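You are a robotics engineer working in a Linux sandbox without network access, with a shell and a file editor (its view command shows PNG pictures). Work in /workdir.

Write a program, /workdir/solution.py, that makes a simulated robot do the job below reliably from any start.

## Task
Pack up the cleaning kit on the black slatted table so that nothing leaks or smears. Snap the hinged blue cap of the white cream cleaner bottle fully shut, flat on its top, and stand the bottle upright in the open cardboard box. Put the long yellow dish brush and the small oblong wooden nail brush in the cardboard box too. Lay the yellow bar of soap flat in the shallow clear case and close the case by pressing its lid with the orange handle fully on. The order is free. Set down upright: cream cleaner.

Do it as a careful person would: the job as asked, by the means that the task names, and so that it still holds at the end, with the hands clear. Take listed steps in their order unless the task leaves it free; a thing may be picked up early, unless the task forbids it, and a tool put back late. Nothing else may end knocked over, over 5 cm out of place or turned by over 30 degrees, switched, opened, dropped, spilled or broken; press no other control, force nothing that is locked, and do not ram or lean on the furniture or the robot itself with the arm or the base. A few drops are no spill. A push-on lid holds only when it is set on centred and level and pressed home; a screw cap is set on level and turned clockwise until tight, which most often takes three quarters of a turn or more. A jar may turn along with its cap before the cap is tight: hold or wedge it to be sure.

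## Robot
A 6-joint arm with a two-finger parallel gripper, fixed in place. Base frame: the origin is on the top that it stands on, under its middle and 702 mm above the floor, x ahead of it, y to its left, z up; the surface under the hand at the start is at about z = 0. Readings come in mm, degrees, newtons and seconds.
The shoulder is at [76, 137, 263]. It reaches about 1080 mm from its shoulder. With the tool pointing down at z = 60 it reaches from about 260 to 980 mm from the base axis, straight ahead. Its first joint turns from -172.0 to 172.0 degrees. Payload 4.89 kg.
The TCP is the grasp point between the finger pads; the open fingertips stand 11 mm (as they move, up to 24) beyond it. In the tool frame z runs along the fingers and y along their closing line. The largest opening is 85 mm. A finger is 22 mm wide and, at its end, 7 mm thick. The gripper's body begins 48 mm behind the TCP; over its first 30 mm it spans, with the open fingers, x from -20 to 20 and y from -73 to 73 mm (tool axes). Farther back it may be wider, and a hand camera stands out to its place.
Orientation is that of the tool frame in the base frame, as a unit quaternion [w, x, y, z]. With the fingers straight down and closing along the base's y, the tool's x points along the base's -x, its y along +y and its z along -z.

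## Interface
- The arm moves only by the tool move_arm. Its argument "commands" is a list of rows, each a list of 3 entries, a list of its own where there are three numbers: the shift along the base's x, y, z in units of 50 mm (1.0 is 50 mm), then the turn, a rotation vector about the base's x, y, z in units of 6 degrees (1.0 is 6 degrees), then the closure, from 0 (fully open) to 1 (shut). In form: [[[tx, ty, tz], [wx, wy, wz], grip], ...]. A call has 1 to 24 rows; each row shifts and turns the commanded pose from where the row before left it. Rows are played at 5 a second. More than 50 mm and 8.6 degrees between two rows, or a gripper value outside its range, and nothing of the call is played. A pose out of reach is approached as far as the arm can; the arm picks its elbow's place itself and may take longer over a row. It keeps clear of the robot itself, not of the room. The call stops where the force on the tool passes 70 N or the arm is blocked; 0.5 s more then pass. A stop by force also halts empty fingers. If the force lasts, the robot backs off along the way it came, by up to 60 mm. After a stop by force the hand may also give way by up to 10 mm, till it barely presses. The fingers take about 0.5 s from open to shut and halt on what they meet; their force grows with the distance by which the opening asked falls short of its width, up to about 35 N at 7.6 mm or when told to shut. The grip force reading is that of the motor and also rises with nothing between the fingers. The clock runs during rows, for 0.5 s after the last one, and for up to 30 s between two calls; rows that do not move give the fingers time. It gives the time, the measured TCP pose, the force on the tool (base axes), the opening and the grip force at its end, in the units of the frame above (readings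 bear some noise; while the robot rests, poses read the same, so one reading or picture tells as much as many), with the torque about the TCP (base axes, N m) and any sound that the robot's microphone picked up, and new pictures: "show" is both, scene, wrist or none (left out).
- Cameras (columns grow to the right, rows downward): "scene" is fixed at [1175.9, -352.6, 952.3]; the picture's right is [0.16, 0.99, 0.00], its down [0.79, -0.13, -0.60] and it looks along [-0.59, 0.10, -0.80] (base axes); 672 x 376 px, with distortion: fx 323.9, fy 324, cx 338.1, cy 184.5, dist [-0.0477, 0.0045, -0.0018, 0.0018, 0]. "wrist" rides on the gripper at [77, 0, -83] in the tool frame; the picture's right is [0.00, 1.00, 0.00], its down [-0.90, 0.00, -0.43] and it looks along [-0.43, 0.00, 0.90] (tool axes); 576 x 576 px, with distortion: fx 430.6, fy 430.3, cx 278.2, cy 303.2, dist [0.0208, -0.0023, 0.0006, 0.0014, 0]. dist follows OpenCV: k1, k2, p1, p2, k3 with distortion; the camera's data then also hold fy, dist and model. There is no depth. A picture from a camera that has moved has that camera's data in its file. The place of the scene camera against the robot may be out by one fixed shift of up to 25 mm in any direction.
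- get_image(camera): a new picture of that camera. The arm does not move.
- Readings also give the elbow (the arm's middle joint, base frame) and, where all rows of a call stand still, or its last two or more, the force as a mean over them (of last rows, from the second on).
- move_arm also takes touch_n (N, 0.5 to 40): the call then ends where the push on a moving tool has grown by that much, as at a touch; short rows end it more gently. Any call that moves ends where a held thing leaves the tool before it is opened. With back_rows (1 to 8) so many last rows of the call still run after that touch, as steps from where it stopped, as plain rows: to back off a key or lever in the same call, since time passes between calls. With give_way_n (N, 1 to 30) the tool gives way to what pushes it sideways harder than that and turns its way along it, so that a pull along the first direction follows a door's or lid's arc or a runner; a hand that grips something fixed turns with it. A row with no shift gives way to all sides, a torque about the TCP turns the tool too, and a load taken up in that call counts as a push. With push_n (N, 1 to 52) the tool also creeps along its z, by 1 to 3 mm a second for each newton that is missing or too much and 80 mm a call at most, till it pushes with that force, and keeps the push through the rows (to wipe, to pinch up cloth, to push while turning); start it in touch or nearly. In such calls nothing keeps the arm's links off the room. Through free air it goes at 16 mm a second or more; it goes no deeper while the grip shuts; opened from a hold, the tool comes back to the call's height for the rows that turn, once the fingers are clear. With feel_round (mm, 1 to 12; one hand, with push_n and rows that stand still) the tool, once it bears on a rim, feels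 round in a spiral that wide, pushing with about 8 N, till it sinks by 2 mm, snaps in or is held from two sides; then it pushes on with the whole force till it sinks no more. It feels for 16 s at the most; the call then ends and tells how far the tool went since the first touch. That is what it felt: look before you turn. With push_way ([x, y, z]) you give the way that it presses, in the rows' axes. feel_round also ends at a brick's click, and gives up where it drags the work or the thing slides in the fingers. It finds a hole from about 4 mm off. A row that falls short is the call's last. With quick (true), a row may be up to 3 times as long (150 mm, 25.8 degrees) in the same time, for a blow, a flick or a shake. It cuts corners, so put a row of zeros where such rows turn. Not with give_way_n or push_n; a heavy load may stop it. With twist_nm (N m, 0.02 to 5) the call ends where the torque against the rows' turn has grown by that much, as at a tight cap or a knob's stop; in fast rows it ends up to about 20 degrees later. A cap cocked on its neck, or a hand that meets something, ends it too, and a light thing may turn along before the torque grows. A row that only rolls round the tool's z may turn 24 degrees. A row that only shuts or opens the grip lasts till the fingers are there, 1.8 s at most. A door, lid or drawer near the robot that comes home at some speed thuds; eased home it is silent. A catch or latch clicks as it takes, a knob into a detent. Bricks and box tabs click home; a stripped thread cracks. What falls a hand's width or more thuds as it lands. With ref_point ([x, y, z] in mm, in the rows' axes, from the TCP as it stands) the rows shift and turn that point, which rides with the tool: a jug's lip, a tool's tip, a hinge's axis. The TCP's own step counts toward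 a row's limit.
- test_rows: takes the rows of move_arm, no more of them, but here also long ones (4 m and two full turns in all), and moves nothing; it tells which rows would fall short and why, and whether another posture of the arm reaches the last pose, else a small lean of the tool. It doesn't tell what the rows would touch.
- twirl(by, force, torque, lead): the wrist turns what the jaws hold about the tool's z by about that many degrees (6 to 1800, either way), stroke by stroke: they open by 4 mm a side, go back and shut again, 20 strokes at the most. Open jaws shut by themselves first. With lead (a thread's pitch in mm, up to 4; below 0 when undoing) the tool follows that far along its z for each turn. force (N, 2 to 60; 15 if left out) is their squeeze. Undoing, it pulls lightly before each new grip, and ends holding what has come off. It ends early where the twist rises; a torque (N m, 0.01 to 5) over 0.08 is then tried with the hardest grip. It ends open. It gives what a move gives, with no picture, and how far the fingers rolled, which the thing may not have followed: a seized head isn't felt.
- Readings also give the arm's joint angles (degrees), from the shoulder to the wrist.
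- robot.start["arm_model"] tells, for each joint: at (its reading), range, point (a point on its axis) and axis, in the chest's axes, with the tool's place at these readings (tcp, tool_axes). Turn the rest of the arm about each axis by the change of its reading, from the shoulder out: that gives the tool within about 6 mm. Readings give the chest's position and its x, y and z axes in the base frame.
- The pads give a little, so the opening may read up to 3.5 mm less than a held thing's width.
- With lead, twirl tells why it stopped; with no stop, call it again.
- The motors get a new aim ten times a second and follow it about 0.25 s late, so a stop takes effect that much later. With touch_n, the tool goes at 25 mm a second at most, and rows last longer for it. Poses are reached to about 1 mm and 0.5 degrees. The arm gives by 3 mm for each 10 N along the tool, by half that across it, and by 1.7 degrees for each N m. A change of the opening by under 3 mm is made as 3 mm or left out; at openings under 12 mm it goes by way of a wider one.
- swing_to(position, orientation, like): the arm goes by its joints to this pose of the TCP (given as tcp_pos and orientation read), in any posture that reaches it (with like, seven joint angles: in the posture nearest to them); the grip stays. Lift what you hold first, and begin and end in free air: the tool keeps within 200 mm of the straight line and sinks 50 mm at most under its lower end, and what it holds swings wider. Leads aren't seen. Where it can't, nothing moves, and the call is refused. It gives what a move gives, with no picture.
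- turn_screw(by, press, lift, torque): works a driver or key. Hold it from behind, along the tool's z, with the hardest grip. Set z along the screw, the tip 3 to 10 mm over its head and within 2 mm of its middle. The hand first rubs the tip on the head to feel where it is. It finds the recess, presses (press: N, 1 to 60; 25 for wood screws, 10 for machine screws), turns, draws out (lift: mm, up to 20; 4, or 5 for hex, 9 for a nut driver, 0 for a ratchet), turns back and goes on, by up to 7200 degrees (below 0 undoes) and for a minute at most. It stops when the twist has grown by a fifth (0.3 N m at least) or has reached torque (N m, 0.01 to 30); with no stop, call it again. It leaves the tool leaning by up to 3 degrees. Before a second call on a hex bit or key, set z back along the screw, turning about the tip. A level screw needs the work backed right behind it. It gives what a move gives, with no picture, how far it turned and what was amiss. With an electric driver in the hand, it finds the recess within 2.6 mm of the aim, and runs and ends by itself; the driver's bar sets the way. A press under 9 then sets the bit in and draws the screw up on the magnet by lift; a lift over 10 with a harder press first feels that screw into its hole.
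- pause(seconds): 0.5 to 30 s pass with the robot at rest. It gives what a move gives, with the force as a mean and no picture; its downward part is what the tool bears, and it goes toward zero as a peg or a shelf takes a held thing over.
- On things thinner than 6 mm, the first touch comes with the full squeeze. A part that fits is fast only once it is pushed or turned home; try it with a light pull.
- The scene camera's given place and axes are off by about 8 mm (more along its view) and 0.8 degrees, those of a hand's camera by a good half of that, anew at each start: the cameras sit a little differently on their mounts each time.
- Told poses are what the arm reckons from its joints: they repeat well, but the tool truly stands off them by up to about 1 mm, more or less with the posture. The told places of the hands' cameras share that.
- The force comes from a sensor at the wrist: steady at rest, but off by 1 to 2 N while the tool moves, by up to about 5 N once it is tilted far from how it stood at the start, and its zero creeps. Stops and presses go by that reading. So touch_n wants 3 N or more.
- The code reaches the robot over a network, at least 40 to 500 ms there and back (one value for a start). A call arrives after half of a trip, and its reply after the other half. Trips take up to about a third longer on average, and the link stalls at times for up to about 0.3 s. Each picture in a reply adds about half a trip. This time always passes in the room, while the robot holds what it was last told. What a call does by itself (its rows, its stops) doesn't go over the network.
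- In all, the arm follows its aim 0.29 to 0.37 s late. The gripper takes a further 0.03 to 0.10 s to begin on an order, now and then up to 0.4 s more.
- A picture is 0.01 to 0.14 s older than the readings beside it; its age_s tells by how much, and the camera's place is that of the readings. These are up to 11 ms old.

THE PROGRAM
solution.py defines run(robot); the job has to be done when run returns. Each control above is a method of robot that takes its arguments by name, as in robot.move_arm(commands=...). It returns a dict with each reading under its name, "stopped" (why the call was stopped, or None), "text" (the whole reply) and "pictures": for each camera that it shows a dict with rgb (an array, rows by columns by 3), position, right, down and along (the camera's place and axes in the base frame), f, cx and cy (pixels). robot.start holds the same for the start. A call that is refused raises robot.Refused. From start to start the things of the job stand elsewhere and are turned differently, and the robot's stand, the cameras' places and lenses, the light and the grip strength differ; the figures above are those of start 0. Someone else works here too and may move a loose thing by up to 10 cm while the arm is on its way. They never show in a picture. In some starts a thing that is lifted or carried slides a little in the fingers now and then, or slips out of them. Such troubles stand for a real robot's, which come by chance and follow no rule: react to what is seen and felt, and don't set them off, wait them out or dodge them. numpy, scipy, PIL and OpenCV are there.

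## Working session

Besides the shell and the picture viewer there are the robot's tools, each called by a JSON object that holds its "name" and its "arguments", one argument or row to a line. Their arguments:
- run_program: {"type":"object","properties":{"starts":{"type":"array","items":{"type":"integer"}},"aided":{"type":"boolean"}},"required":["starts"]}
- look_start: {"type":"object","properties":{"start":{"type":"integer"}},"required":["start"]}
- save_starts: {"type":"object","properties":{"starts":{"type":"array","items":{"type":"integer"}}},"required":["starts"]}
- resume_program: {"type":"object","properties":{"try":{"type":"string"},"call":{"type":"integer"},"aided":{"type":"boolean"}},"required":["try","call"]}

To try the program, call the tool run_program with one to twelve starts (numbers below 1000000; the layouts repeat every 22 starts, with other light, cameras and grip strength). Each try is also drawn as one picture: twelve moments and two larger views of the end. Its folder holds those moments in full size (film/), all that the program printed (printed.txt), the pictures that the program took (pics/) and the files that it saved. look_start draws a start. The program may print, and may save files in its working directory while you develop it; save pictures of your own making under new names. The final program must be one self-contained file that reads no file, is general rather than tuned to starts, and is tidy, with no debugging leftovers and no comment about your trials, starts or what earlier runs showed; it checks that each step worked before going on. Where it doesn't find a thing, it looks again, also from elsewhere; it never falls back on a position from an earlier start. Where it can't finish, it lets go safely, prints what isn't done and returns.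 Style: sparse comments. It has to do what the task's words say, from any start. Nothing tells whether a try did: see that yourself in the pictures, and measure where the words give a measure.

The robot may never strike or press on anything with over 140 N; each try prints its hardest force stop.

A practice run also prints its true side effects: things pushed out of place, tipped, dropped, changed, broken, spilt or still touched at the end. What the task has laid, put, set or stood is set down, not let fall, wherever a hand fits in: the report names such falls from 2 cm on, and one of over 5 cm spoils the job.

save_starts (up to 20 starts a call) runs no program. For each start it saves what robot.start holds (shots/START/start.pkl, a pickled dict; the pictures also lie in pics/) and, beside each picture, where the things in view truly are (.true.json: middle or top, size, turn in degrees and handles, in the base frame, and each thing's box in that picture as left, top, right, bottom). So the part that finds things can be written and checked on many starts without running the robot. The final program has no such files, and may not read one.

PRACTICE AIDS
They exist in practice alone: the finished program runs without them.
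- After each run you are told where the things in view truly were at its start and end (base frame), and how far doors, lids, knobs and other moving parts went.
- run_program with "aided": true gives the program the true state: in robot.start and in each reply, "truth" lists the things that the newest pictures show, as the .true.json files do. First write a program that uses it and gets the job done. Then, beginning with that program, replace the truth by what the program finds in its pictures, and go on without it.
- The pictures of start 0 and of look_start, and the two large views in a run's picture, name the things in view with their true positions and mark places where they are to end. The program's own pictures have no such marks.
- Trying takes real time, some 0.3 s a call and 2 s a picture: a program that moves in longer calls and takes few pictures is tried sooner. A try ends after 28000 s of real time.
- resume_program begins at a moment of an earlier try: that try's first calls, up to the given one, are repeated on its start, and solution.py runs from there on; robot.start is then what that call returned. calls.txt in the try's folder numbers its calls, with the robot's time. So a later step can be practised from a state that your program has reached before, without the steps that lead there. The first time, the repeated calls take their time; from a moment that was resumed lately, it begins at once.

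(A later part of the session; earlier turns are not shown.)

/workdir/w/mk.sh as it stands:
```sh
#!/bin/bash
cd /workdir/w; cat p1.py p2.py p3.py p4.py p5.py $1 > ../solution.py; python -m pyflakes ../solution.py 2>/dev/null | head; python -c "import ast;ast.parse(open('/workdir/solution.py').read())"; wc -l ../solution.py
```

```bash
cd /workdir/w; cat p4.py p5.py dev.py
```

```text
# ---------------------------------------------------------------- planning

def ball_grid(xs, ys, zs, radius):
    return np.array([[*p, radius] for p in itertools.product(xs, ys, zs)], float)


BALLS = {
    "soap": ball_grid((-29, 0, 29), (-14, 14), (15,), 15),
    "nail brush": ball_grid((-31, -10, 10, 31), (0,), (18,), 19),
    "dish brush": np.vstack([ball_grid(range(-114, 80, 16), (0,), (13,), 13), [[99, 0, 24, 26]]]),
    "bottle": ball_grid((0,), (-18, 0, 18), (20, 55, 90, 125), 23),
    "lid": ball_grid(range(-125, 126, 25), range(-75, 76, 25), (-13,), 14),
}
GRIP_WIDTH = {"soap": 57, "nail brush": 36, "dish brush": 24, "bottle": 43, "lid": 10}
OPENING = {"soap": 85, "nail brush": 62, "dish brush": 50, "bottle": 75, "lid": 26}
TARGET = {"soap": "case", "nail brush": "box", "dish brush": "box", "bottle": "box", "lid": "case"}
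RISE = {"case": 60.0, "box": 160.0}
HOVER, RELEASE = 95.0, 12.0


def walls(spot, inside, outside, top):
    (a, b), (c, d) = inside, outside
    return [block(spot.placed([s * x, s * y, 0]), spot.yaw, size, -50, top) for s in (-1, 1)
            for x, y, size in (((a + c) / 4, 0, ((c - a) / 2, d)), (0, (b + d) / 4, (c, (d - b) / 2)))]


def blocks_of(name, spot):
    if name == "box":
        return walls(spot, BOX_INSIDE, BOX_OUTSIDE, BOX_TOP)
    if name == "case":
        return walls(spot, (228, 120), CASE_SIZE, CASE_TOP)
    if name == "lid":
        return [block(spot.point, spot.yaw, (276, 172), -50, spot.z + 7)]
    pieces = {"soap": [(0, 87, 57, 30)], "nail brush": [(0, 95, 36, 34)],
              "dish brush": [(-85, 80, 26, 22), (15, 120, 22, 38), (99, 52, 52, 39)],
              "bottle": [(0, 46, 80, 170), (0, 46, 56, 217)] + [(-32, 60, 44, 252)] * (spot.swing > 20)}[name]
    return [block(spot.placed([x, 0, 0]), spot.yaw, size, -50, spot.z + top) for x, *size, top in pieces]


class Hold:
    """How the tool stands in the frame of the thing that it holds."""

    def __init__(self, name, spot, pose):
        self.name = name
        self.axes = spot.axes.T @ tool_axes(pose)
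        self.point = spot.local(pose[:3])

    def poses(self, points, frames):
        return poses_from(points + frames @ self.point, frames @ self.axes)

    def pose(self, spot):
        return self.poses(spot.point, spot.axes[None])[0]

    def spot(self, pose):
        axes = tool_axes(pose) @ self.axes.T
        x, y, z = pose[:3] - axes @ self.point
        yaw, pitch, roll = Rotation.from_matrix(axes).as_euler("ZYX", degrees=True)
        return Spot(x, y, yaw, z, pitch, roll)

    def balls(self):
        balls = BALLS[self.name]
        return np.column_stack([(balls[:, :3] - self.point) @ self.axes, balls[:, 3]])


def room_above(poses, balls, blocks, heights):
    return np.min([clearances(shifted(poses, [0, 0, h]), balls, blocks, 20.0) for h in heights], (0, 2))


def grasps(name, spot):
    """Tool poses that take the thing, each with what speaks against it."""
    alongs = {"dish brush": (-35, -60, -85, -10), "lid": (0, -24, 24), "nail brush": (0, -18, 18)}.get(name, (0,))
    for along, lean, flip in itertools.product(alongs, (0, -10, 10, -20, 20, -30), (0, 180)):
        if name == "bottle":
            middle, turn = [0, 0, 186], flip + 90
        elif name == "lid":
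            middle, turn = [along, -BAR, 14 + 11 * abs(math.sin(math.radians(lean)))], flip
        else:
            middle, turn = [along, 0, 21.5 + 10 * abs(math.sin(math.radians(lean)))], flip
        axes = spot.axes @ turned(turn, lean) @ DOWN
        cost = abs(lean) * 0.12 + abs(along - alongs[0]) * (0.1 if name == "lid" else 0.04)
        yield poses_from([spot.placed(middle) - 6 * axes[:, 2]], axes[None])[0], cost


def in_box(box, along, across, yaw):
    """A spot on the box's floor; `along` and `across` count toward the robot."""
    x, y, _ = box.placed([*(np.sign(box.local(SHOULDER)[:2]) * [along, across]), 0])
    return Spot(x, y, box.yaw + yaw, BOX_FLOOR)


def choices(*ranges):
    return np.array(list(itertools.product(*ranges)), float)


def places(name, known, blocks):
    """Where the thing may end: points, frames and their worth."""
    if name == "lid":
        target, z, options = known["case"], PIVOT_ON_CASE, choices((0,), (0,), (0, 180), (0,))
    elif name == "soap":
        target, z, options = known["case"], CASE_FLOOR, choices(range(-60, 61, 15), (0,), range(0, 360, 30), (0,))
    elif name == "bottle":
        target, z, options = known["box"], BOX_FLOOR, choices(range(-108, 109, 12), range(-54, 55, 6), range(0, 360, 30), (0,))
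    else:
        target, z = known["box"], BOX_FLOOR
        along, turn = (range(-20, 21, 10), 5) if name == "dish brush" else (range(-96, 97, 16), 15)
        options = choices(along, range(-54, 55, 6), [t + d * turn for t in (0, 180) for d in range(-3, 4)], (0, -14, 14))
    points = target.placed(np.column_stack([options[:, :2], z + 0.2 * np.abs(options[:, 3])]))
    frames = Rotation.from_euler("ZX", options[:, 2:] + [target.yaw, 0], degrees=True).as_matrix()
    if name == "lid":
        return points, frames, np.zeros(len(points))
    balls = points[:, None] + BALLS[name][:, :3] @ frames.transpose(0, 2, 1), BALLS[name][:, 3]
    room = gaps(*balls, blocks, 20.0).min(1)
    worth = np.minimum(room, 18 if name == "bottle" else 13) - 0.2 * np.abs(options[:, 3])
    if name == "soap":
        worth -= 0.03 * np.abs(options[:, 0]) + 0.02 * np.abs(wrap(options[:, 2], 180))
    if name.endswith("brush") and known["bottle"].z == 0:
        worth += gaps(*balls, blocks_of("bottle", in_box(target, 92, 48, 90)), 14.0).min(1)
    if name == "dish brush" and known["nail brush"].z == 0:
        worth += 0.5 * gaps(*balls, blocks_of("nail brush", in_box(target, -20, 14, 0)), 32.0).min(1)
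    order = [k for k in np.argsort(-worth) if room[k] > 3][:2500]
    return points[order], frames[order], worth[order]


def best_place(hold, options, blocks, start):
    """The tool's best pose for setting the held thing down, and its worth."""
    points, frames, worth = options
    if not len(points):
        return None, -np.inf
    poses = hold.poses(points, frames)
    room = posture(shifted(poses, [0, 0, RISE[TARGET[hold.name]]]))["slack"] + 3
    near = room > 3
    if near.any():
        hand = hand_balls(GRIP_WIDTH[hold.name] + RELEASE)
        room[near] = np.minimum(room[near], room_above(poses[near], hand, blocks, (0, 45, 90)))
    worth = np.where(room > 3, worth + 1.5 * np.minimum(room, 15) - 0.006 * np.abs(poses[:, 3] - start[3]), -np.inf)
    return poses[worth.argmax()] if np.isfinite(worth.max()) else None, worth.max()


def plan_grasp(name, known, blocks):
    """The grasp with the most room both where the thing lies and where it goes."""
    options = places(name, known, blocks)
    opened = hand_balls(OPENING[name])
    ranked = []
    for pose, cost in grasps(name, known[name]):
        room = room_above(pose, opened, blocks, (0, 30, 60, HOVER))[0]
        if room > 2:
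            ranked.append((1.5 * min(room, 15) - cost, pose))
    best, best_worth = None, -np.inf
    for worth, pose in sorted(ranked, key=lambda r: -r[0]):
        if worth + options[2].max(initial=-np.inf) + 22 > best_worth:
            worth += best_place(Hold(name, known[name], pose), options, blocks, pose)[1]
            if worth > best_worth:
                best, best_worth = pose, worth
    return best

# ---------------------------------------------------------------- the job

# bearing and distance of the place looked at, the camera's distance from it, the tool's yaw and pitch
SURVEY = [(-62, 440, 590, -150, 22), (-47, 790, 600, -90, 18), (-25, 920, 620, -30, 5), (-3, 880, 640, 0, 5),
          (0, 520, 600, 60, 22), (-18, 500, 520, 110, 15), (-16, 470, 470, 40, 25), (-16, 470, 470, -50, 0),
          (-25, 520, 470, -140, 25)]
WIDER_SURVEY = [(-85, 450, 560, -120, 15), (-65, 720, 560, -65, 15), (-40, 1020, 640, -40, -5), (-15, 1080, 640, -15, -10),
                (15, 850, 600, 15, 10), (30, 480, 560, 30, 22), (-5, 330, 560, 80, 25), (-33, 650, 620, 20, 22)]
TABLE_MIDDLE, TABLE_REACH = (600.0, -220.0), 640.0
THINGS = ("box", "bottle", "lid", "soap", "dish brush", "nail brush", "case")
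# height of what is looked at, and the camera's distance from it
CLOSE_LOOK = {"box": (100, 400), "bottle": (207, 240), "lid": (14, 330), "case": (34, 330),
              "soap": (15, 390), "dish brush": (20, 390), "nail brush": (25, 390)}


def view_pose(point, distance, yaw, pitch):
    axes, tilt = tool_axes([0, 0, 0, yaw, pitch, 0]), math.radians(CAMERA_TILT)
    return make_pose(point - axes @ (CAMERA_AT + distance * np.array([-math.sin(tilt), 0, math.cos(tilt)])), yaw, pitch)


class Job:
    def __init__(self, robot):
        self.arm, self.eye = Arm(robot), Eye()
        self.known = {}
        self.hold = None
        self.origin = None
        self.cap_shut = False

    # ---- getting about and looking

    def blocks(self, *without):
        without += (self.hold.name,) if self.hold else ()
        return STAND + [b for name, spot in self.known.items() if name not in without for b in blocks_of(name, spot)]

    def hidden(self, *without):
        return [part for name, spot in self.known.items() if name not in without for part in solids_of(name, spot)]

    def balls(self):
        hand = hand_balls(self.arm.opening)
        return np.vstack([hand, self.hold.balls()]) if self.hold else hand

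    def picture(self):
        if self.hold:
            self.known[self.hold.name] = self.hold.spot(self.arm.pose)
        return self.eye.take(self.arm.reply)

    def glance(self):
        self.arm.play([np.zeros(6)], show="wrist")
        return self.picture()

    def go(self, pose, lowest=None):
        """Travels to the pose and takes a picture there."""
        if lowest is None:
            lowest = 70 + self.hold.point[2] + 14 * (self.hold.name == "lid") if self.hold else 200
        way, room = route(self.arm.pose, pose, self.balls(), self.blocks(), lowest)
        if room < 0:
            raise Setback("there is no free way")
        self.arm.move(*way, speed=32.0 if self.hold else 47.0, rest=1, show="wrist")
        return self.picture()

    def look(self, point, distance, yaw=None, pitch=25.0, lowest=None):
        """A picture of the point, from as near the wanted side and slope as the arm can get."""
        yaw = self.arm.pose[3] if yaw is None else yaw
        back = -heading(bearing(np.subtract(point, SHOULDER)))
        options = choices((0, 40, 80, 160), (0, 50, 120), range(-180, 180, 30), sorted({pitch, 25, 15, 5, -5, -15, -25}))
        poses = np.array([view_pose(point + back * b, distance + d, yaw + t, p) for b, d, t, p in options])
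        room = clearances(poses, self.balls(), self.blocks()).min(1)
        cost = 0.5 * options[:, 0] + 0.15 * options[:, 1] + np.abs(options[:, 3] - pitch) + 0.5 * np.maximum(60 - room, 0)
        cost += 0.07 * np.abs(options[:, 2]) + 0.03 * np.abs(poses[:, 3] - self.arm.pose[3])
        cost[(room < 15) | (posture(poses)["slack"] < 6)] = np.inf
        if not np.isfinite(cost.min()):
            raise Setback("that place cannot be looked at")
        return self.go(poses[cost.argmin()], lowest)

    def search(self, name, views, centre, reach):
        hidden = self.hidden(name)
        floor = self.known[name].z if name in self.known else 0.0
        if name == "box":
            return find_box(views, centre, reach, hidden)
        if name == "bottle":
            return find_bottle(views, centre, reach, floor)
        if name == "lid":
            return find_lid(views, centre, reach)
        if name == "case":
            return find_case(views, centre, reach, hidden)
        return find_loose(name, views, centre, reach, hidden if name == "nail brush" else self.hidden(name, "box"))

    def survey(self, stations):
        if not self.hold:
            self.arm.set_opening(85)
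        views = [self.look(radius * heading(angle), distance, yaw, pitch, lowest=330)
                 for angle, radius, distance, yaw, pitch in stations]
        return views

    def take_stock(self):
        views = self.survey(SURVEY)
        self.eye.balance()
        self.eye.calibrate()
        for more in ((), WIDER_SURVEY):
            if len(self.known) < len(THINGS):
                views += self.survey(more)
                for name in THINGS:
                    spot = self.known.get(name) or self.search(name, views, TABLE_MIDDLE, TABLE_REACH)
                    if spot:
                        self.known[name] = spot

    def find(self, name):
        """Where the thing is now, from a close look; if it is gone, from wider and wider ones."""
        if not self.hold:
            self.arm.set_opening(85)
        height, distance = CLOSE_LOOK[name]
        misses = 0 if name in self.known else 2
        for _ in range(8):
            if misses < 2:
                point = self.known[name].point * [1, 1, 0] + height * UP
                view = self.look(point, distance + 190 * misses, self.arm.pose[3] + 80 * misses)
                spot = self.search(name, [view], point, 290 + 120 * misses)
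            elif misses < 4:
                spot = self.search(name, self.survey((SURVEY, WIDER_SURVEY)[misses - 2]), TABLE_MIDDLE, TABLE_REACH)
            else:
                break
            if spot:
                self.known[name] = spot
                if misses == 0 and apart(spot.point, point) < 30:
                    return spot
            misses = 0 if spot else misses + 1
        raise Setback(f"the {name} was not found")

    def confirm(self, name, view, within=7.0):
        """Checks that the thing is still where it was."""
        spot = self.known[name]
        now = fit_shape(name, [view], [spot], self.hidden(name, "box", "lid"), x=3, y=3, yaw=3)
        if now.score < 0.4 or apart(now.point, spot.point) > within or abs(now.yaw - spot.yaw) > 12 and name != "bottle":
            raise Setback(f"the {name} is not where it was")
        return now

    # ---- taking and putting

    def pick(self, name):
        arm = self.arm
        if TARGET[name] not in self.known:
            self.find(TARGET[name])
        spot = self.find(name)
        pose = plan_grasp(name, self.known, self.blocks(name, *("case", "soap") * (name == "lid")))
        if pose is None:
            raise Setback(f"there is no room to move the {name}")
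        arm.set_opening(OPENING[name])
        self.confirm(name, self.go(shifted(pose, HOVER * UP)))
        if arm.feel(shifted(pose, 14 * UP), force=4.0, speed=5.0):
            raise Setback(f"the fingers met something above the {name}")
        arm.settle(shifted(pose, 14 * UP))
        self.confirm(name, self.glance(), 9.0)
        touched = arm.feel(shifted(pose, -5 * UP * (name == "lid")))
        if touched and arm.point[2] > pose[2] + 4:
            raise Setback(f"the fingers landed on the {name}")
        if touched:
            arm.move(shifted(arm.pose, 1.3 * UP), rest=1)
        arm.set_opening(0)
        if not 0.55 * GRIP_WIDTH[name] < arm.opening < GRIP_WIDTH[name] + 6:
            raise Setback(f"the grip on the {name} is {arm.opening:.0f} mm wide")
        spot = spot.nudged(y=0)
        self.hold, self.origin = Hold(name, spot, arm.pose), arm.pose
        self.glance()
        arm.move(shifted(arm.pose, 60 * UP), speed=14.0)

    def target_moved(self, view):
        name = self.hold.name
        if TARGET[name] == "box":
            box = self.known["box"]
            now = fit_shape("box", [view], [box], self.hidden("box"), x=6, y=6)
            return now.score < 0.5 or apart(now.point, box.point) > 9
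        return False

    def bring(self):
        """Carries what is held to above its place and returns the tool's pose there."""
        name = self.hold.name
        for _ in range(3):
            blocks = self.blocks(*("case", "soap") * (name == "lid"))
            pose, _ = best_place(self.hold, places(name, self.known, blocks), blocks, self.arm.pose)
            if pose is None:
                raise Setback(f"there is no room for the {name}")
            if not self.target_moved(self.go(shifted(pose, RISE[TARGET[name]] * UP))):
                return pose
            self.find(TARGET[name])
        raise Setback(f"the {TARGET[name]} does not stay in its place")

    def lower(self, pose, force=4.0):
        """Lowers what is held until it bears; returns how far above the pose that was."""
        if not self.arm.feel(shifted(pose, 16 * UP), force=force + 1, speed=5.0):
            if not self.arm.feel(shifted(pose, -14 * UP), force=force):
                raise Setback("nothing bears the " + self.hold.name)
        return self.arm.point[2] - pose[2]

    def let_go(self, rise):
        name = self.hold.name
        self.known[name] = replace(self.hold.spot(self.arm.pose), pitch=0.0, roll=0.0)
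        self.hold = None
        self.arm.set_opening(self.arm.opening + RELEASE + 2)
        self.arm.move(shifted(self.arm.pose, 30 * UP), speed=8.0)
        self.arm.move(drawn_in(shifted(self.arm.pose, (rise - 30) * UP)), speed=25.0, rest=1, show="wrist")
        return self.picture()

    def pack(self, name):
        self.find(TARGET[name])
        self.pick(name)
        pose = self.bring()
        high = self.lower(pose)
        if high > (45 if name.endswith("brush") else 16):
            self.arm.move(shifted(pose, RISE[TARGET[name]] * UP), speed=14.0)
            raise Setback(f"the {name} came to bear {high:.0f} mm too high")
        self.let_go(RISE[TARGET[name]] if name != "bottle" else HOVER)
        self.known[name].z = BOX_FLOOR if TARGET[name] == "box" else CASE_FLOOR

    # ---- the cap

    def shut_cap(self):
        arm = self.arm
        spot = self.find("bottle")
        hinge, ahead = spot.placed([-HINGE, 0, CAP_TOP]), heading(spot.yaw)

        def behind(swing):
            c, s, _ = heading(swing)
            return hinge + ahead * (34 * c - FLIP_THICKNESS * s - 7) + UP * (34 * s + FLIP_THICKNESS * c + 24)

        above = hinge + 24 * ahead + 42 * UP
        if spot.swing > 0:
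            first = min(max(spot.swing, 50), 110)
            points = [behind(first) - ahead * (15 + max(spot.swing - 110, 0) * 0.7)]
            points += [behind(swing) for swing in np.linspace(first, 12, 9)] + [above]
        else:
            above = spot.placed([0, 0, CAP_TOP + 42])
            points = [above + 10 * UP, above]
        ways = [np.array([make_pose(points[0] + 60 * UP, spot.yaw + turn, lean)] * (len(points) + 1))
                for lean in (0, -10, 10, -20, 20) for turn in (-90, 90)]
        for way in ways:
            way[1:, :3] = points
        ways = [w for w in ways if clearances(w, hand_balls(0), self.blocks("bottle")).min() > 5 and posture(w)["slack"].min() > 5]
        if not ways:
            raise Setback("the cap is out of reach")
        way = min(ways, key=lambda w: 30 * abs(w[0, 4]) + abs(w[0, 3] - arm.pose[3]))
        arm.set_opening(0)
        self.confirm("bottle", self.go(way[0]), 4.0)
        if arm.feel(way[1], speed=4.0):
            raise Setback("the fingers met something beside the cap")
        self.confirm("bottle", self.glance(), 4.0)
        arm.move(*way[2:], speed=5.0, rest=1)
        spot.swing = 0.0
        if not arm.feel(shifted(way[-1], -16 * UP), speed=1.0):
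            raise Setback("the cap was not under the fingers")
        heard, sank = arm.press(55.0)
        height = arm.point[2] - spot.z - fingertip(0) - CAP_TOP
        arm.move(shifted(arm.pose, 60 * UP), speed=14.0)
        if not (heard or sank > 1.5 or height < FLIP_THICKNESS) or self.find("bottle").swing > 0:
            raise Setback("the cap did not snap shut")
        self.cap_shut = True

    # ---- the lid

    def close_case(self):
        arm = self.arm
        self.eye.calibrate()
        self.find("case")
        self.pick("lid")
        pose = self.bring()
        arm.move(shifted(pose, 20 * UP), speed=10.0, rest=1)
        arm.settle(shifted(pose, 20 * UP))
        self.glance()
        if not arm.feel(shifted(pose, -10 * UP), speed=1.0):
            raise Setback("nothing bears the lid")
        heard, sank = arm.press(55.0)
        self.let_go(HOVER)
        if not heard:
            raise Setback("the lid did not snap on")

    def recover(self):
        if self.hold and self.arm.opening > 4:
            self.go(shifted(self.origin, HOVER * UP))
            self.lower(self.origin)
            self.let_go(HOVER)
        self.hold = None
        self.arm.set_opening(min(self.arm.opening + RELEASE, 85))
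        self.arm.move(drawn_in(at_height(self.arm.pose, max(self.arm.pose[2], 300))), speed=25.0)


def run(robot):
    job = Job(robot)
    job.take_stock()
    steps = [("dish brush", lambda: job.pack("dish brush")), ("nail brush", lambda: job.pack("nail brush")),
             ("cap", job.shut_cap), ("bottle", lambda: job.pack("bottle")), ("soap", lambda: job.pack("soap")),
             ("lid", job.close_case)]
    for name, step in steps:
        for _ in range(3):
            try:
                step()
                break
            except Setback as setback:
                print(f"{name}: {setback}")
                job.recover()
    job.recover()


# ================= development hooks
import pickle, time as _time
np.set_printoptions(precision=1, suppress=True, linewidth=200)
_T, _LOG, _OUT = {}, [], open('dev.txt', 'w')
_N = {'soap': 'bar of soap', 'bottle': 'cream cleaner', 'box': 'dispatch carton', 'case': 'clear case', 'lid': 'clear case lid'}
def _p(*a): print(*a, file=_OUT, flush=True)
def _s(s): return 'None' if s is None else '(%.1f %.1f %.1f y%.1f p%.1f r%.1f sw%.0f s%.2f)' % (s.x, s.y, s.z, s.yaw, s.pitch, s.roll, s.swing, s.score)
def _t(n):
    t = _T.get(_N.get(n, n))
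    if not t: return ''
    return 'T%s y%s t%s' % (t['centre'], t.get('yaw'), t.get('tilt')) + (' piv%s h%s' % (_T['case handle']['pivot'], _T['case handle']['now']) if n == 'lid' and 'case handle' in _T else '')
_calls = [0]
_read = Arm.read
def _r(self, reply):
    _read(self, reply); _calls[0] += 1
    for t in reply.get('truth') or []:
        if 'centre' in t:
            o = _T.get(t['name'])
            if o and t['name'] in list(_N.values()) + ['nail brush', 'dish brush'] and np.linalg.norm(np.subtract(o['centre'], t['centre'])) > 3 and not (_J and _J[0].hold and _N.get(_J[0].hold.name, _J[0].hold.name) == t['name']):
                _p('      moved', t['name'], o['centre'], '->', t['centre'], o.get('yaw'), t.get('yaw'), 'tcp', self.point)
            _T[t['name']] = t
    heard = [l for l in reply['text'].split('\n') if l.startswith('heard')]
    if heard or (reply['stopped'] and 'changed' not in reply['stopped']): _p('      #%d' % (_calls[0] - 1), heard, reply['stopped'], self.point, 'open', self.opening)
Arm.read = _r
_J = []
def _wrap(cls, name, fmt):
    f = getattr(cls, name)
    def g(self, *a, **k):
        if cls is Job and not _J: _J.append(self)
        try: r = f(self, *a, **k)
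        except Setback as e:
            _p('  !! #%d' % (_calls[0] - 1), name, [x for x in a if isinstance(x, str)], e); raise
        m = fmt(self, r, *a)
        if m: _p('#%d t%.0f' % (_calls[0] - 1, (self.arm if cls is Job else self).reply['time_s']), name, m)
        return r
    setattr(cls, name, g)
_wrap(Job, 'take_stock', lambda s, r: str(s.eye.mount) + ' ' + ' '.join(n + _s(v) for n, v in s.known.items()))
_wrap(Job, 'search', lambda s, r, n, v, *a: len(v) < 3 and '%s %s %s' % (n, _s(r), _t(n)))
_wrap(Job, 'confirm', lambda s, r, n, *a: '%s d=%s dyaw %.1f s%.2f' % (n, s.known[n].local(r.point)[:2], r.yaw - s.known[n].yaw, r.score))
_wrap(Job, 'pick', lambda s, r, n: '%s open %.1f pose %s hold %s' % (n, s.arm.opening, s.origin, s.hold.point))
_wrap(Job, 'bring', lambda s, r: '%s' % r)
_wrap(Job, 'target_moved', lambda s, r, v: '%s held %s %s' % (r, _s(s.known[s.hold.name]), _t(s.hold.name)))
_wrap(Job, 'lower', lambda s, r, *a: '%.1f' % r)
_wrap(Job, 'let_go', lambda s, r, *a: ' '.join('%s %s %s' % (n, _s(s.known[n]), _t(n)) for n in s.known if apart(s.known[n].point, s.arm.point) < 100 and n not in ('box', 'case')))
_wrap(Arm, 'press', lambda s, r, *a: '%s z %.1f' % (r, s.point[2]))
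_pic = Job.picture
def _picture(self):
    v = _pic(self); r = dict(self.arm.reply); c = dict(r['pictures']['wrist']); c['rgb'] = cv2.imencode('.png', c['rgb'])[1]
    r['pictures'] = {'wrist': c}; r.pop('wrist', None)
    r.update(call=_calls[0] - 1, T=dict(_T), known={n: dict(vars(s)) for n, s in self.known.items()}, held=self.hold and self.hold.name, mount=self.eye.mount.copy(), gain=self.eye.gain.copy())
    _LOG.append(r); return v
Job.picture = _picture
_run = run
def run(robot):
    t = _time.process_time()
    try: _run(robot)
    finally:
        pickle.dump(_LOG, open('log.pkl', 'wb')); _p('cpu %.0f pictures %d' % (_time.process_time() - t, len(_LOG)))
```

{"name": "run_program", "arguments": {
  "starts": [0],
  "aided": true
}}

```text
start 0: the program crashed; ended at 48 s after 13 calls; force stops 0; side effects: none; picture: runs/014_start0/film.png
truly, at the start (base frame, mm): cream cleaner flip lid middle [532.0, 24.0, 224.0], turned to 110.0 degrees (shut 0.0, open 150.0); cream cleaner middle [549.0, 49.0, 103.0], turned 145.0 degrees; carton top [820.0, -50.0, 6.0], turned 125.0 degrees; dish brush middle [188.0, -303.0, 20.0], turned 16.0 degrees; dispatch carton middle [821.0, -47.0, 65.0], turned 125.0 degrees; nail brush middle [522.0, -141.0, 17.0], turned -102.0 degrees; bar of soap middle [438.0, -217.0, 15.0], turned 94.0 degrees; clear case top [652.0, -345.0, 4.0], turned 140.0 degrees; clear case middle [652.0, -345.0, 17.0], turned 140.0 degrees; laundry brush middle [363.0, 167.0, 36.0], turned 50.0 degrees; laundry brush sleeve middle [362.0, 165.0, 16.0]; flat brush middle [340.0, 57.0, 13.0], turned 34.0 degrees; flat brush sleeve middle [338.0, 55.0, 8.0]; shoe brush sleeve middle [498.0, 249.0, 12.0]; ladle sleeve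 middle [334.0, 231.0, 9.0]
truly, at the end (base frame, mm): cream cleaner flip lid middle [532.0, 24.0, 224.0], turned to 110.0 degrees (shut 0.0, open 150.0); cream cleaner middle [549.0, 49.0, 103.0], turned 145.0 degrees; carton top [820.0, -50.0, 6.0], turned 125.0 degrees; dish brush middle [188.0, -303.0, 20.0], turned 16.0 degrees; dispatch carton middle [821.0, -47.0, 65.0], turned 125.0 degrees; nail brush middle [522.0, -141.0, 17.0], turned -102.0 degrees; bar of soap middle [438.0, -217.0, 15.0], turned 94.0 degrees; clear case top [652.0, -345.0, 4.0], turned 140.0 degrees; clear case middle [652.0, -345.0, 17.0], turned 140.0 degrees
truly, parts that move: cream cleaner flip lid turns from 0 (shut) to 150 (open) degrees: 110 at the start, 110 to 110 on the way, 110 at the end
Traceback (most recent call last):
  File "solution.py", line 1237, in run
    try: _run(robot)
         ~~~~^^^^^^^
  File "solution.py", line 1174, in run
    step()
    ~~~~^^
  File "solution.py", line 1168, in <lambda>
    steps = [("dish brush", lambda: job.pack("dish brush")), ("nail brush", lambda: job.pack("nail brush")),
                                    ~~~~~~~~^^^^^^^^^^^^^^
  File "solution.py", line 1084, in pack
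    self.find(TARGET[name])
    ~~~~~~~~~^^^^^^^^^^^^^^
  File "solution.py", line 996, in find
    view = self.look(point, distance + 190 * misses, self.arm.pose[3] + 80 * misses)
  File "solution.py", line 947, in look
    room = clearances(poses, self.balls(), self.blocks()).min(1)
                                           ~~~~~~~~~~~^^
  File "solution.py", line 913, in blocks
    return STAND + [b for name, spot in self.known.items() if name not in without for b in blocks_of(name, spot)]
                                                                                           ~~~~~~~~~^^^^^^^^^^^^
  File "solution.py", line 762, in blocks_of
    "bottle": [(0, 46, 80, 170), (0, 46, 56, 217)] + [(-32, 60, 44, 252)] * (spot.swing > 20)}[name]
                                                     ~~~~~~~~~~~~~~~~~~~~~^~~~~~~~~~~~~~~~~~~
TypeError: can't multiply sequence by non-int of type 'numpy.bool'
```

```bash
cd /workdir/w; sed -i 's/\[(-32, 60, 44, 252)\] \* (spot.swing > 20)/[(-32, 60, 44, 252)] * int(spot.swing > 20)/' p4.py; grep -n "int(spot.swing" p4.py; ./mk.sh dev.py; cat ../runs/014_start0/dev.txt
```

```text
37:              "bottle": [(0, 46, 80, 170), (0, 46, 56, 217)] + [(-32, 60, 44, 252)] * int(spot.swing > 20)}[name]
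1239 ../solution.py
#12 t42 take_stock [ 0.3  1.1  8.2  0.3 -0.1 -0.2] box(823.2 -50.2 0.0 y-54.8 p0.0 r0.0 sw0 s0.88) bottle(550.5 49.1 0.0 y53.6 p0.0 r0.0 sw112 s0.94) lid(567.4 -578.9 14.0 y315.2 p0.0 r-4.0 sw0 s0.85) soap(437.9 -218.1 0.0 y-85.2 p0.0 r0.0 sw0 s0.91) dish brush(184.4 -306.1 0.0 y16.0 p0.0 r0.0 sw0 s0.85) nail brush(522.1 -142.1 0.0 y-101.5 p0.0 r0.0 sw0 s0.88) case(651.9 -345.2 0.0 y140.1 p0.0 r0.0 sw0 s0.77)
cpu 8 pictures 9
```

{"name": "run_program", "arguments": {
  "starts": [0],
  "aided": true
}}

```text
start 0: the program ran to its end; ended at 407 s after 173 calls; force stops 0; side effects: none; picture: runs/015_start0/film.png
truly, at the start (base frame, mm): cream cleaner flip lid middle [532.0, 24.0, 224.0], turned to 110.0 degrees (shut 0.0, open 150.0); cream cleaner middle [549.0, 49.0, 103.0], turned 145.0 degrees; carton top [820.0, -50.0, 6.0], turned 125.0 degrees; dish brush middle [188.0, -303.0, 20.0], turned 16.0 degrees; dispatch carton middle [821.0, -47.0, 65.0], turned 125.0 degrees; nail brush middle [522.0, -141.0, 17.0], turned -102.0 degrees; bar of soap middle [438.0, -217.0, 15.0], turned 94.0 degrees; clear case top [652.0, -345.0, 4.0], turned 140.0 degrees; clear case middle [652.0, -345.0, 17.0], turned 140.0 degrees; laundry brush middle [363.0, 167.0, 36.0], turned 50.0 degrees; laundry brush sleeve middle [362.0, 165.0, 16.0]; flat brush middle [340.0, 57.0, 13.0], turned 34.0 degrees; flat brush sleeve middle [338.0, 55.0, 8.0]; shoe brush sleeve middle [498.0, 249.0, 12.0]; ladle sleeve middle [334.0, 231.0, 9.0]
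truly, at the end (base frame, mm): cream cleaner flip lid middle [743.0, -1.0, 228.0], turned to 35.6 degrees (shut 0.0, open 150.0); cream cleaner middle [747.0, 2.0, 109.0], turned 130.0 degrees; carton top [820.0, -50.0, 6.0], turned 125.0 degrees; dish brush middle [852.0, -29.0, 26.0], turned -50.0 degrees; dispatch carton middle [821.0, -47.0, 65.0], turned 125.0 degrees; nail brush middle [806.0, -81.0, 23.0], turned 80.0 degrees; bar of soap middle [650.0, -346.0, 19.0], turned 110.0 degrees; clear case top [651.0, -346.0, 4.0], turned 140.0 degrees; clear case middle [651.0, -346.0, 17.0], turned 140.0 degrees; case handle middle [640.0, -360.0, 43.0], turned to 0.4 degrees (shut 0.0, open 180.0); clear case lid middle [650.0, -347.0, 35.0], turned -40.0 degrees
truly, parts that move: cream cleaner flip lid turns from 0 (shut) to 150 (open) degrees: 110 at the start, -0 to 110 on the way, 35.6 at the end; case handle turns from 0 (shut) to 180 (open) degrees: -0 at the start, -0 to 0.6 on the way, 0.4 at the end
nail brush: the nail brush is not where it was
```

```bash
cd /workdir; cat runs/015_start0/dev.txt
```

```text
#12 t41 take_stock [ 0.6  1.1  7.1  0.3 -0.1 -0.3] box(823.6 -49.9 0.0 y-55.0 p0.0 r0.0 sw0 s0.88) bottle(551.1 49.8 0.0 y52.4 p0.0 r0.0 sw112 s0.92) lid(567.4 -579.4 14.0 y315.0 p0.0 r-4.0 sw0 s0.85) soap(437.8 -218.9 0.0 y93.4 p0.0 r0.0 sw0 s0.88) dish brush(184.0 -306.6 0.0 y16.0 p0.0 r0.0 sw0 s0.86) nail brush(522.0 -142.2 0.0 y78.8 p0.0 r0.0 sw0 s0.86) case(652.0 -345.4 0.0 y140.1 p0.0 r0.0 sw0 s0.83)
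#14 t50 search box (820.7 -50.2 0.0 y124.6 p0.0 r0.0 sw0 s0.98) T[821.0, -47.0, 65.0] y125.0 t0
#16 t56 search dish brush (187.5 -304.9 0.0 y15.9 p0.0 r0.0 sw0 s0.89) T[188.0, -303.0, 20.0] y16.0 t0
#18 t64 confirm dish brush d=[0.4 0.2] dyaw -0.1 s0.98
#23 t73 confirm dish brush d=[-0.3  0.4] dyaw -0.2 s0.97
#27 t80 pick dish brush open 24.4 pose [ 153.8 -314.4   28.4   15.7   -0.1    0.2] hold [-35.1   0.1  28.4]
#29 t89 target_moved False held (850.1 -29.7 168.5 y-50.4 p-0.1 r14.0 sw0 s0.00) T[847.0, -32.0, 188.0] y-50.0 t14
#29 t89 bring [822.8  -7.   36.4 -50.6  -0.1  14.2]
#32 t99 lower -0.9
      moved dish brush [847.0, -32.0, 28.0] -> [851.0, -29.0, 26.0] -50.0 -50.0 tcp [822.7  -7.5  35.4]
#35 t104 let_go dish brush (850.4 -30.3 8.1 y-50.3 p0.0 r0.0 sw0 s0.00) T[852.0, -29.0, 26.0] y-50.0 t4
#37 t110 search box (820.5 -50.2 0.0 y124.6 p0.0 r0.0 sw0 s0.95) T[821.0, -47.0, 65.0] y125.0 t0
#39 t114 search nail brush (522.1 -142.1 0.0 y-101.5 p0.0 r0.0 sw0 s0.98) T[522.0, -141.0, 17.0] y-102.0 t0
#42 t124 confirm nail brush d=[-0.2 -0.6] dyaw -0.1 s0.99
      moved nail brush [522.0, -141.0, 17.0] -> [491.0, -65.0, 17.0] -102.0 -103.0 tcp [ 522.3 -142.9   43.9]
  !! #47 confirm ['nail brush'] the nail brush is not where it was
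  !! #47 pick ['nail brush'] the nail brush is not where it was
#51 t142 search box (821.3 -50.9 0.0 y-55.1 p0.0 r0.0 sw0 s0.96) T[821.0, -47.0, 65.0] y125.0 t0
#53 t146 search nail brush (490.9 -65.2 0.0 y77.1 p0.0 r0.0 sw0 s0.95) T[491.0, -65.0, 17.0] y-103.0 t0
#54 t148 search nail brush (490.8 -65.4 0.0 y-103.1 p0.0 r0.0 sw0 s0.98) T[491.0, -65.0, 17.0] y-103.0 t0
#56 t153 confirm nail brush d=[-0.   0.2] dyaw 0.0 s0.99
#61 t162 confirm nail brush d=[ 0.9 -0.3] dyaw 0.1 s0.97
#65 t168 pick nail brush open 35.6 pose [490.7 -66.7  29.4  76.6  -9.9   0.2] hold [ 1.3  0.2 29.4]
#68 t181 target_moved False held (806.8 -82.0 166.3 y80.2 p-0.1 r0.0 sw0 s0.00) T[806.0, -82.0, 183.0] y80.0 t0
#68 t181 bring [ 805.9  -79.9   35.4 -100.3   -9.9    0.2]
#71 t191 lower 0.0
#74 t197 let_go dish brush (850.4 -30.3 6.0 y-50.3 p0.0 r0.0 sw0 s0.00) T[852.0, -29.0, 26.0] y-50.0 t4 nail brush (806.0 -81.9 6.0 y79.6 p0.0 r0.0 sw0 s0.00) T[806.0, -81.0, 23.0] y80.0 t0
#76 t202 search bottle (550.2 48.6 0.0 y54.6 p0.0 r0.0 sw111 s0.96) T[549.0, 49.0, 103.0] y145.0 t0
#78 t208 confirm bottle d=[0.3 0.1] dyaw 1.4 s0.96
#80 t213 confirm bottle d=[ 0.4 -0.3] dyaw 0.9 s0.94
      #88 ['heard: click'] None [553.1  52.8 238.6] open 0.0
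#91 t233 press (True, np.float64(2.5999999999999943)) z 238.8
#94 t239 search bottle (550.4 49.0 0.0 y53.0 p0.0 r0.0 sw0 s0.91) T[549.0, 49.0, 103.0] y145.0 t0
#96 t243 search box (820.3 -49.6 0.0 y124.8 p0.0 r0.0 sw0 s0.95) T[821.0, -47.0, 65.0] y125.0 t0
#98 t247 search bottle (549.8 48.3 0.0 y49.3 p0.0 r0.0 sw0 s0.91) T[549.0, 49.0, 103.0] y145.0 t0
#101 t258 confirm bottle d=[0.  0.8] dyaw 3.1 s0.88
#105 t265 confirm bottle d=[0.3 1.3] dyaw 2.1 s0.86
#109 t273 pick bottle open 42.4 pose [549.6  48.  192.1 139.8   0.1   0.3] hold [ -0.4  -0.  192.1]
#110 t277 target_moved False held (737.0 -4.2 165.7 y34.6 p0.1 r0.3 sw0 s0.00) T[737.0, -4.0, 269.0] y130.0 t0
#110 t277 bring [737.5  -4.9 198.1 125.2   0.1   0.3]
#113 t287 lower -0.3
      moved cream cleaner [737.0, -5.0, 109.0] -> [744.0, 0.0, 109.0] 130.0 129.0 tcp [738.   -5.  196.9]
#116 t292 let_go bottle (737.4 -5.0 5.7 y34.6 p0.0 r0.0 sw0 s0.00) T[747.0, 2.0, 109.0] y130.0 t0
#118 t297 search case (651.8 -345.7 0.0 y140.2 p0.0 r0.0 sw0 s0.91) T[652.0, -345.0, 17.0] y140.0 t0
#120 t301 search soap (437.3 -217.8 0.0 y94.5 p0.0 r0.0 sw0 s0.96) T[438.0, -217.0, 15.0] y94.0 t0
#122 t305 confirm soap d=[ 0.8 -0.2] dyaw -0.2 s0.99
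#125 t312 confirm soap d=[ 0.6 -0.3] dyaw -0.8 s0.96
#129 t320 pick soap open 53.6 pose [ 437.1 -217.4   27.2   94.1   -0.1   -0.1] hold [ 0.4  0.2 27.2]
#130 t323 target_moved False held (652.2 -345.7 64.0 y110.0 p-0.0 r0.3 sw0 s0.00) T[652.0, -345.0, 79.0] y110.0 t4
#130 t323 bring [ 651.5 -345.4   31.2  109.8   -0.1   -0.1]
#132 t328 lower -0.1
#135 t333 let_go soap (651.3 -346.0 3.9 y110.4 p0.0 r0.0 sw0 s0.00) T[650.0, -345.0, 19.0] y110.0 t0
#137 t342 search case (652.0 -345.6 0.0 y140.2 p0.0 r0.0 sw0 s0.89) T[652.0, -345.0, 17.0] y140.0 t0
#139 t346 search lid (566.7 -579.2 14.0 y315.0 p0.0 r-4.0 sw0 s0.93) T[565.0, -580.0, 7.0] y-45.0 t4 piv[567.0, -579.0, 14.0] h-0.0
#142 t355 confirm lid d=[-0.2 -0. ] dyaw 0.1 s0.95
#147 t364 confirm lid d=[-0.4 -0. ] dyaw 0.0 s0.97
#152 t372 pick lid open 9.9 pose [ 549.2 -596.3   35.5  -45.     0.1   -4.3] hold [ -0.3 -26.   19.7]
#153 t375 target_moved False held (651.8 -345.9 102.7 y-40.0 p-0.2 r0.4 sw0 s0.00) T[651.0, -347.0, 95.0] y-40.0 t0 piv[652.0, -346.0, 103.0] h0.1
#153 t375 bring [ 635.2 -365.4   62.7  -39.7    0.1   -0.3]
      #165 ['heard: snap'] None [ 635.1 -366.3   60.4] open 9.9
#168 t398 press (True, np.float64(2.1000000000000014)) z 61.1
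#171 t403 let_go lid (651.6 -346.3 41.4 y-39.6 p0.0 r0.0 sw0 s0.00) T[650.0, -347.0, 35.0] y-40.0 t0 piv[651.0, -346.0, 42.0] h0.4 soap (651.3 -346.0 4.0 y110.4 p0.0 r0.0 sw0 s0.00) T[650.0, -346.0, 19.0] y110.0 t0
cpu 20 pictures 54
```

View /workdir/runs/015_start0/film.png

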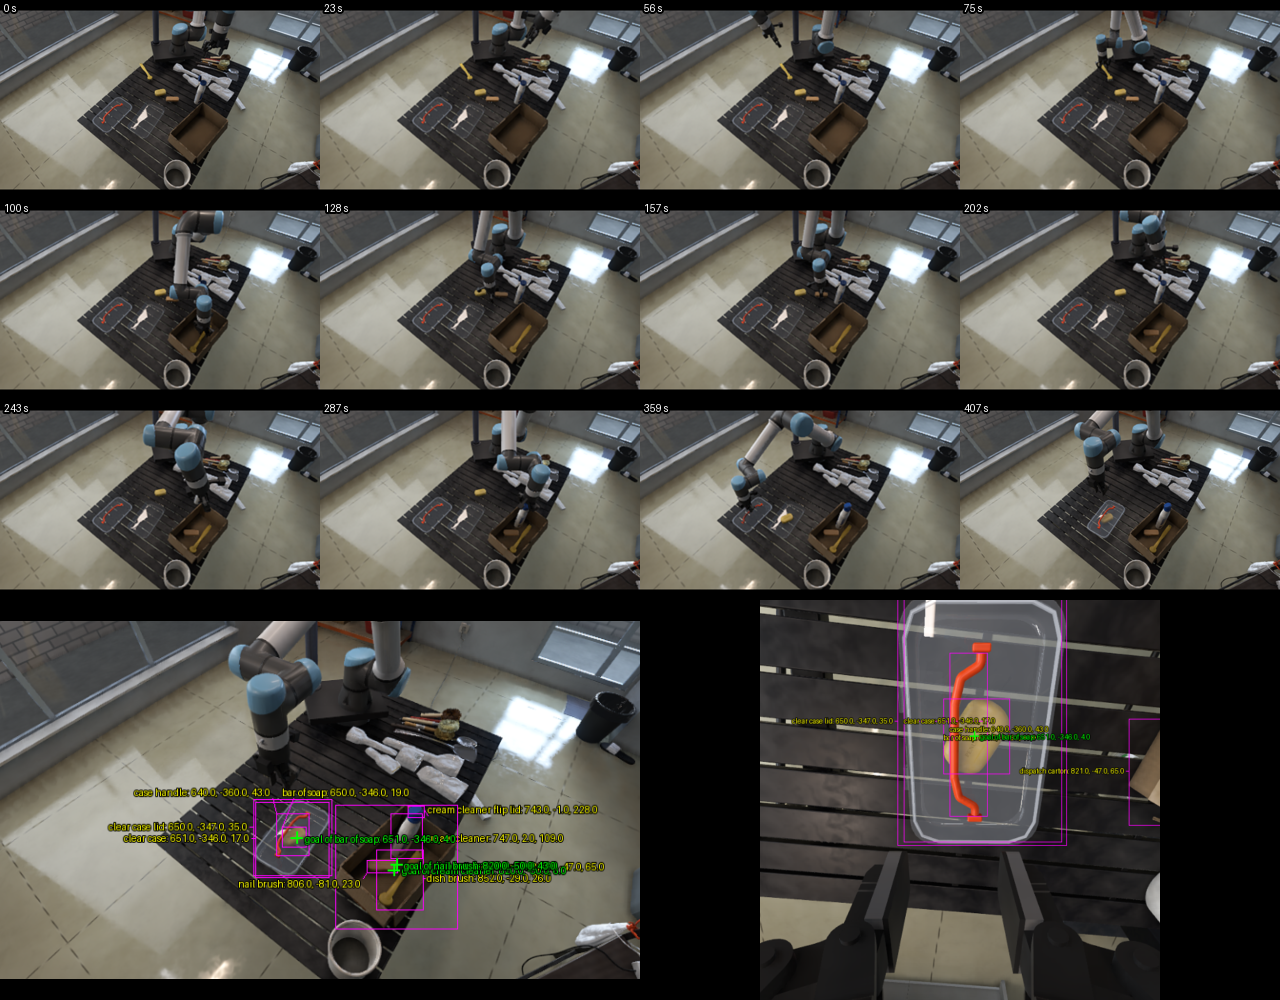

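```bash
cd /workdir; cat w/mont.py; ls runs/015_start0/pics | tr '\n' ' '; sed -n 105,120p runs/015_start0/calls.txt | cut -c1-260
cat > w/lg.py <<'E'
import pickle, cv2, numpy as np, sys
def load(d):
    L = pickle.load(open(f'/workdir/runs/{d}/log.pkl','rb'))
    for r in L:
        r['pictures']['wrist']['rgb'] = cv2.imdecode(r['pictures']['wrist']['rgb'], 1)
    return L
def sheet(ims, out, cols=3, size=480):
    ims=[cv2.resize(i,(size,size),interpolation=cv2.INTER_AREA) for i in ims]
    while len(ims)%cols: ims.append(np.zeros_like(ims[0]))
    cv2.imwrite(out, np.vstack([np.hstack(ims[k:k+cols]) for k in range(0,len(ims),cols)])[...,::-1])
if __name__=='__main__':
    L=load(sys.argv[1]); a,b=int(sys.argv[2]),int(sys.argv[3]); ims=[]
    for r in L:
        if a<=r['call']<=b:
            im=r['pictures']['wrist']['rgb'].copy(); cv2.putText(im,'#%d'%r['call'],(5,25),0,0.8,(0,255,0),2); ims.append(im)
    sheet(ims,'/workdir/w/sheet.png',int(sys.argv[4]) if len(sys.argv)>4 else 3, int(sys.argv[5]) if len(sys.argv)>5 else 480)
E
python w/lg.py 015_start0 98 118
```

```text
import cv2,numpy as np,sys
def mont(ims,cols,out,scale=1):
    h=max(i.shape[0] for i in ims);w=max(i.shape[1] for i in ims)
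    rows=(len(ims)+cols-1)//cols
    M=np.zeros((rows*h,cols*w,3),np.uint8)
    for k,i in enumerate(ims):
        M[(k//cols)*h:(k//cols)*h+i.shape[0],(k%cols)*w:(k%cols)*w+i.shape[1]]=i
    if scale!=1: M=cv2.resize(M,None,fx=scale,fy=scale,interpolation=cv2.INTER_AREA if scale<1 else cv2.INTER_CUBIC)
    cv2.imwrite(out,M)
000_scene.json 000_scene.png 000_wrist.json 000_wrist.png 002_wrist.json 002_wrist.png 004_wrist.json 004_wrist.png 007_wrist.json 007_wrist.png 008_wrist.json 008_wrist.png 009_wrist.json 009_wrist.png 011_wrist.json 011_wrist.png 012_wrist.json 012_wrist.png 014_wrist.json 014_wrist.png 015_wrist.json 015_wrist.png 020_wrist.json 020_wrist.png 022_wrist.json 022_wrist.png 025_wrist.json 025_wrist.png 032_wrist.json 032_wrist.png 036_wrist.json 036_wrist.png 040_wrist.json 040_wrist.png 048_wrist.json 048_wrist.png 051_wrist.json 051_wrist.png 053_wrist.json 053_wrist.png 058_wrist.json 058_wrist.png 064_wrist.json 064_wrist.png 069_wrist.json 069_wrist.png 071_wrist.json 071_wrist.png 073_wrist.json 073_wrist.png 075_wrist.json 075_wrist.png 081_wrist.json 081_wrist.png 084_wrist.json 084_wrist.png 090_wrist.json 090_wrist.png 097_wrist.json 097_wrist.png 099_wrist.json 099_wrist.png 102_wrist.json 102_wrist.png 104_wrist.json 104_wrist.png 120_wrist.json 120_wrist.png 122_wrist.json 122_wrist.png 125_wrist.json 125_wrist.png 128_wrist.json 128_wrist.png 133_wrist.json 133_wrist.png 136_wrist.json 136_wrist.png 139_wrist.json 139_wrist.png 146_wrist.json 146_wrist.png 148_wrist.json 148_wrist.png 150_wrist.json 150_wrist.png 153_wrist.json 153_wrist.png 156_wrist.json 156_wrist.png 159_wrist.json 159_wrist.png 162_wrist.json 162_wrist.png 167_wrist.json 167_wrist.png 170_wrist.json 170_wrist.png 172_wrist.json 172_wrist.png 175_wrist.json 175_wrist.png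 181_wrist.json 181_wrist.png 185_wrist.json 185_wrist.png 187_wrist.json 187_wrist.png 193_wrist.json 193_wrist.png 207_wrist.json 207_wrist.png 105 264.9 s move_arm
106 267.4 s move_arm
107 269.4 s move_arm
108 270.4 s move_arm
109 272.6 s move_arm
110 276.8 s move_arm
111 282.5 s move_arm
112 284.2 s move_arm
113 287.0 s move_arm
114 288.4 s move_arm
115 289.9 s move_arm
116 291.9 s move_arm
117 293.3 s move_arm
118 296.8 s move_arm
119 298.4 s move_arm
120 301.1 s move_arm
```

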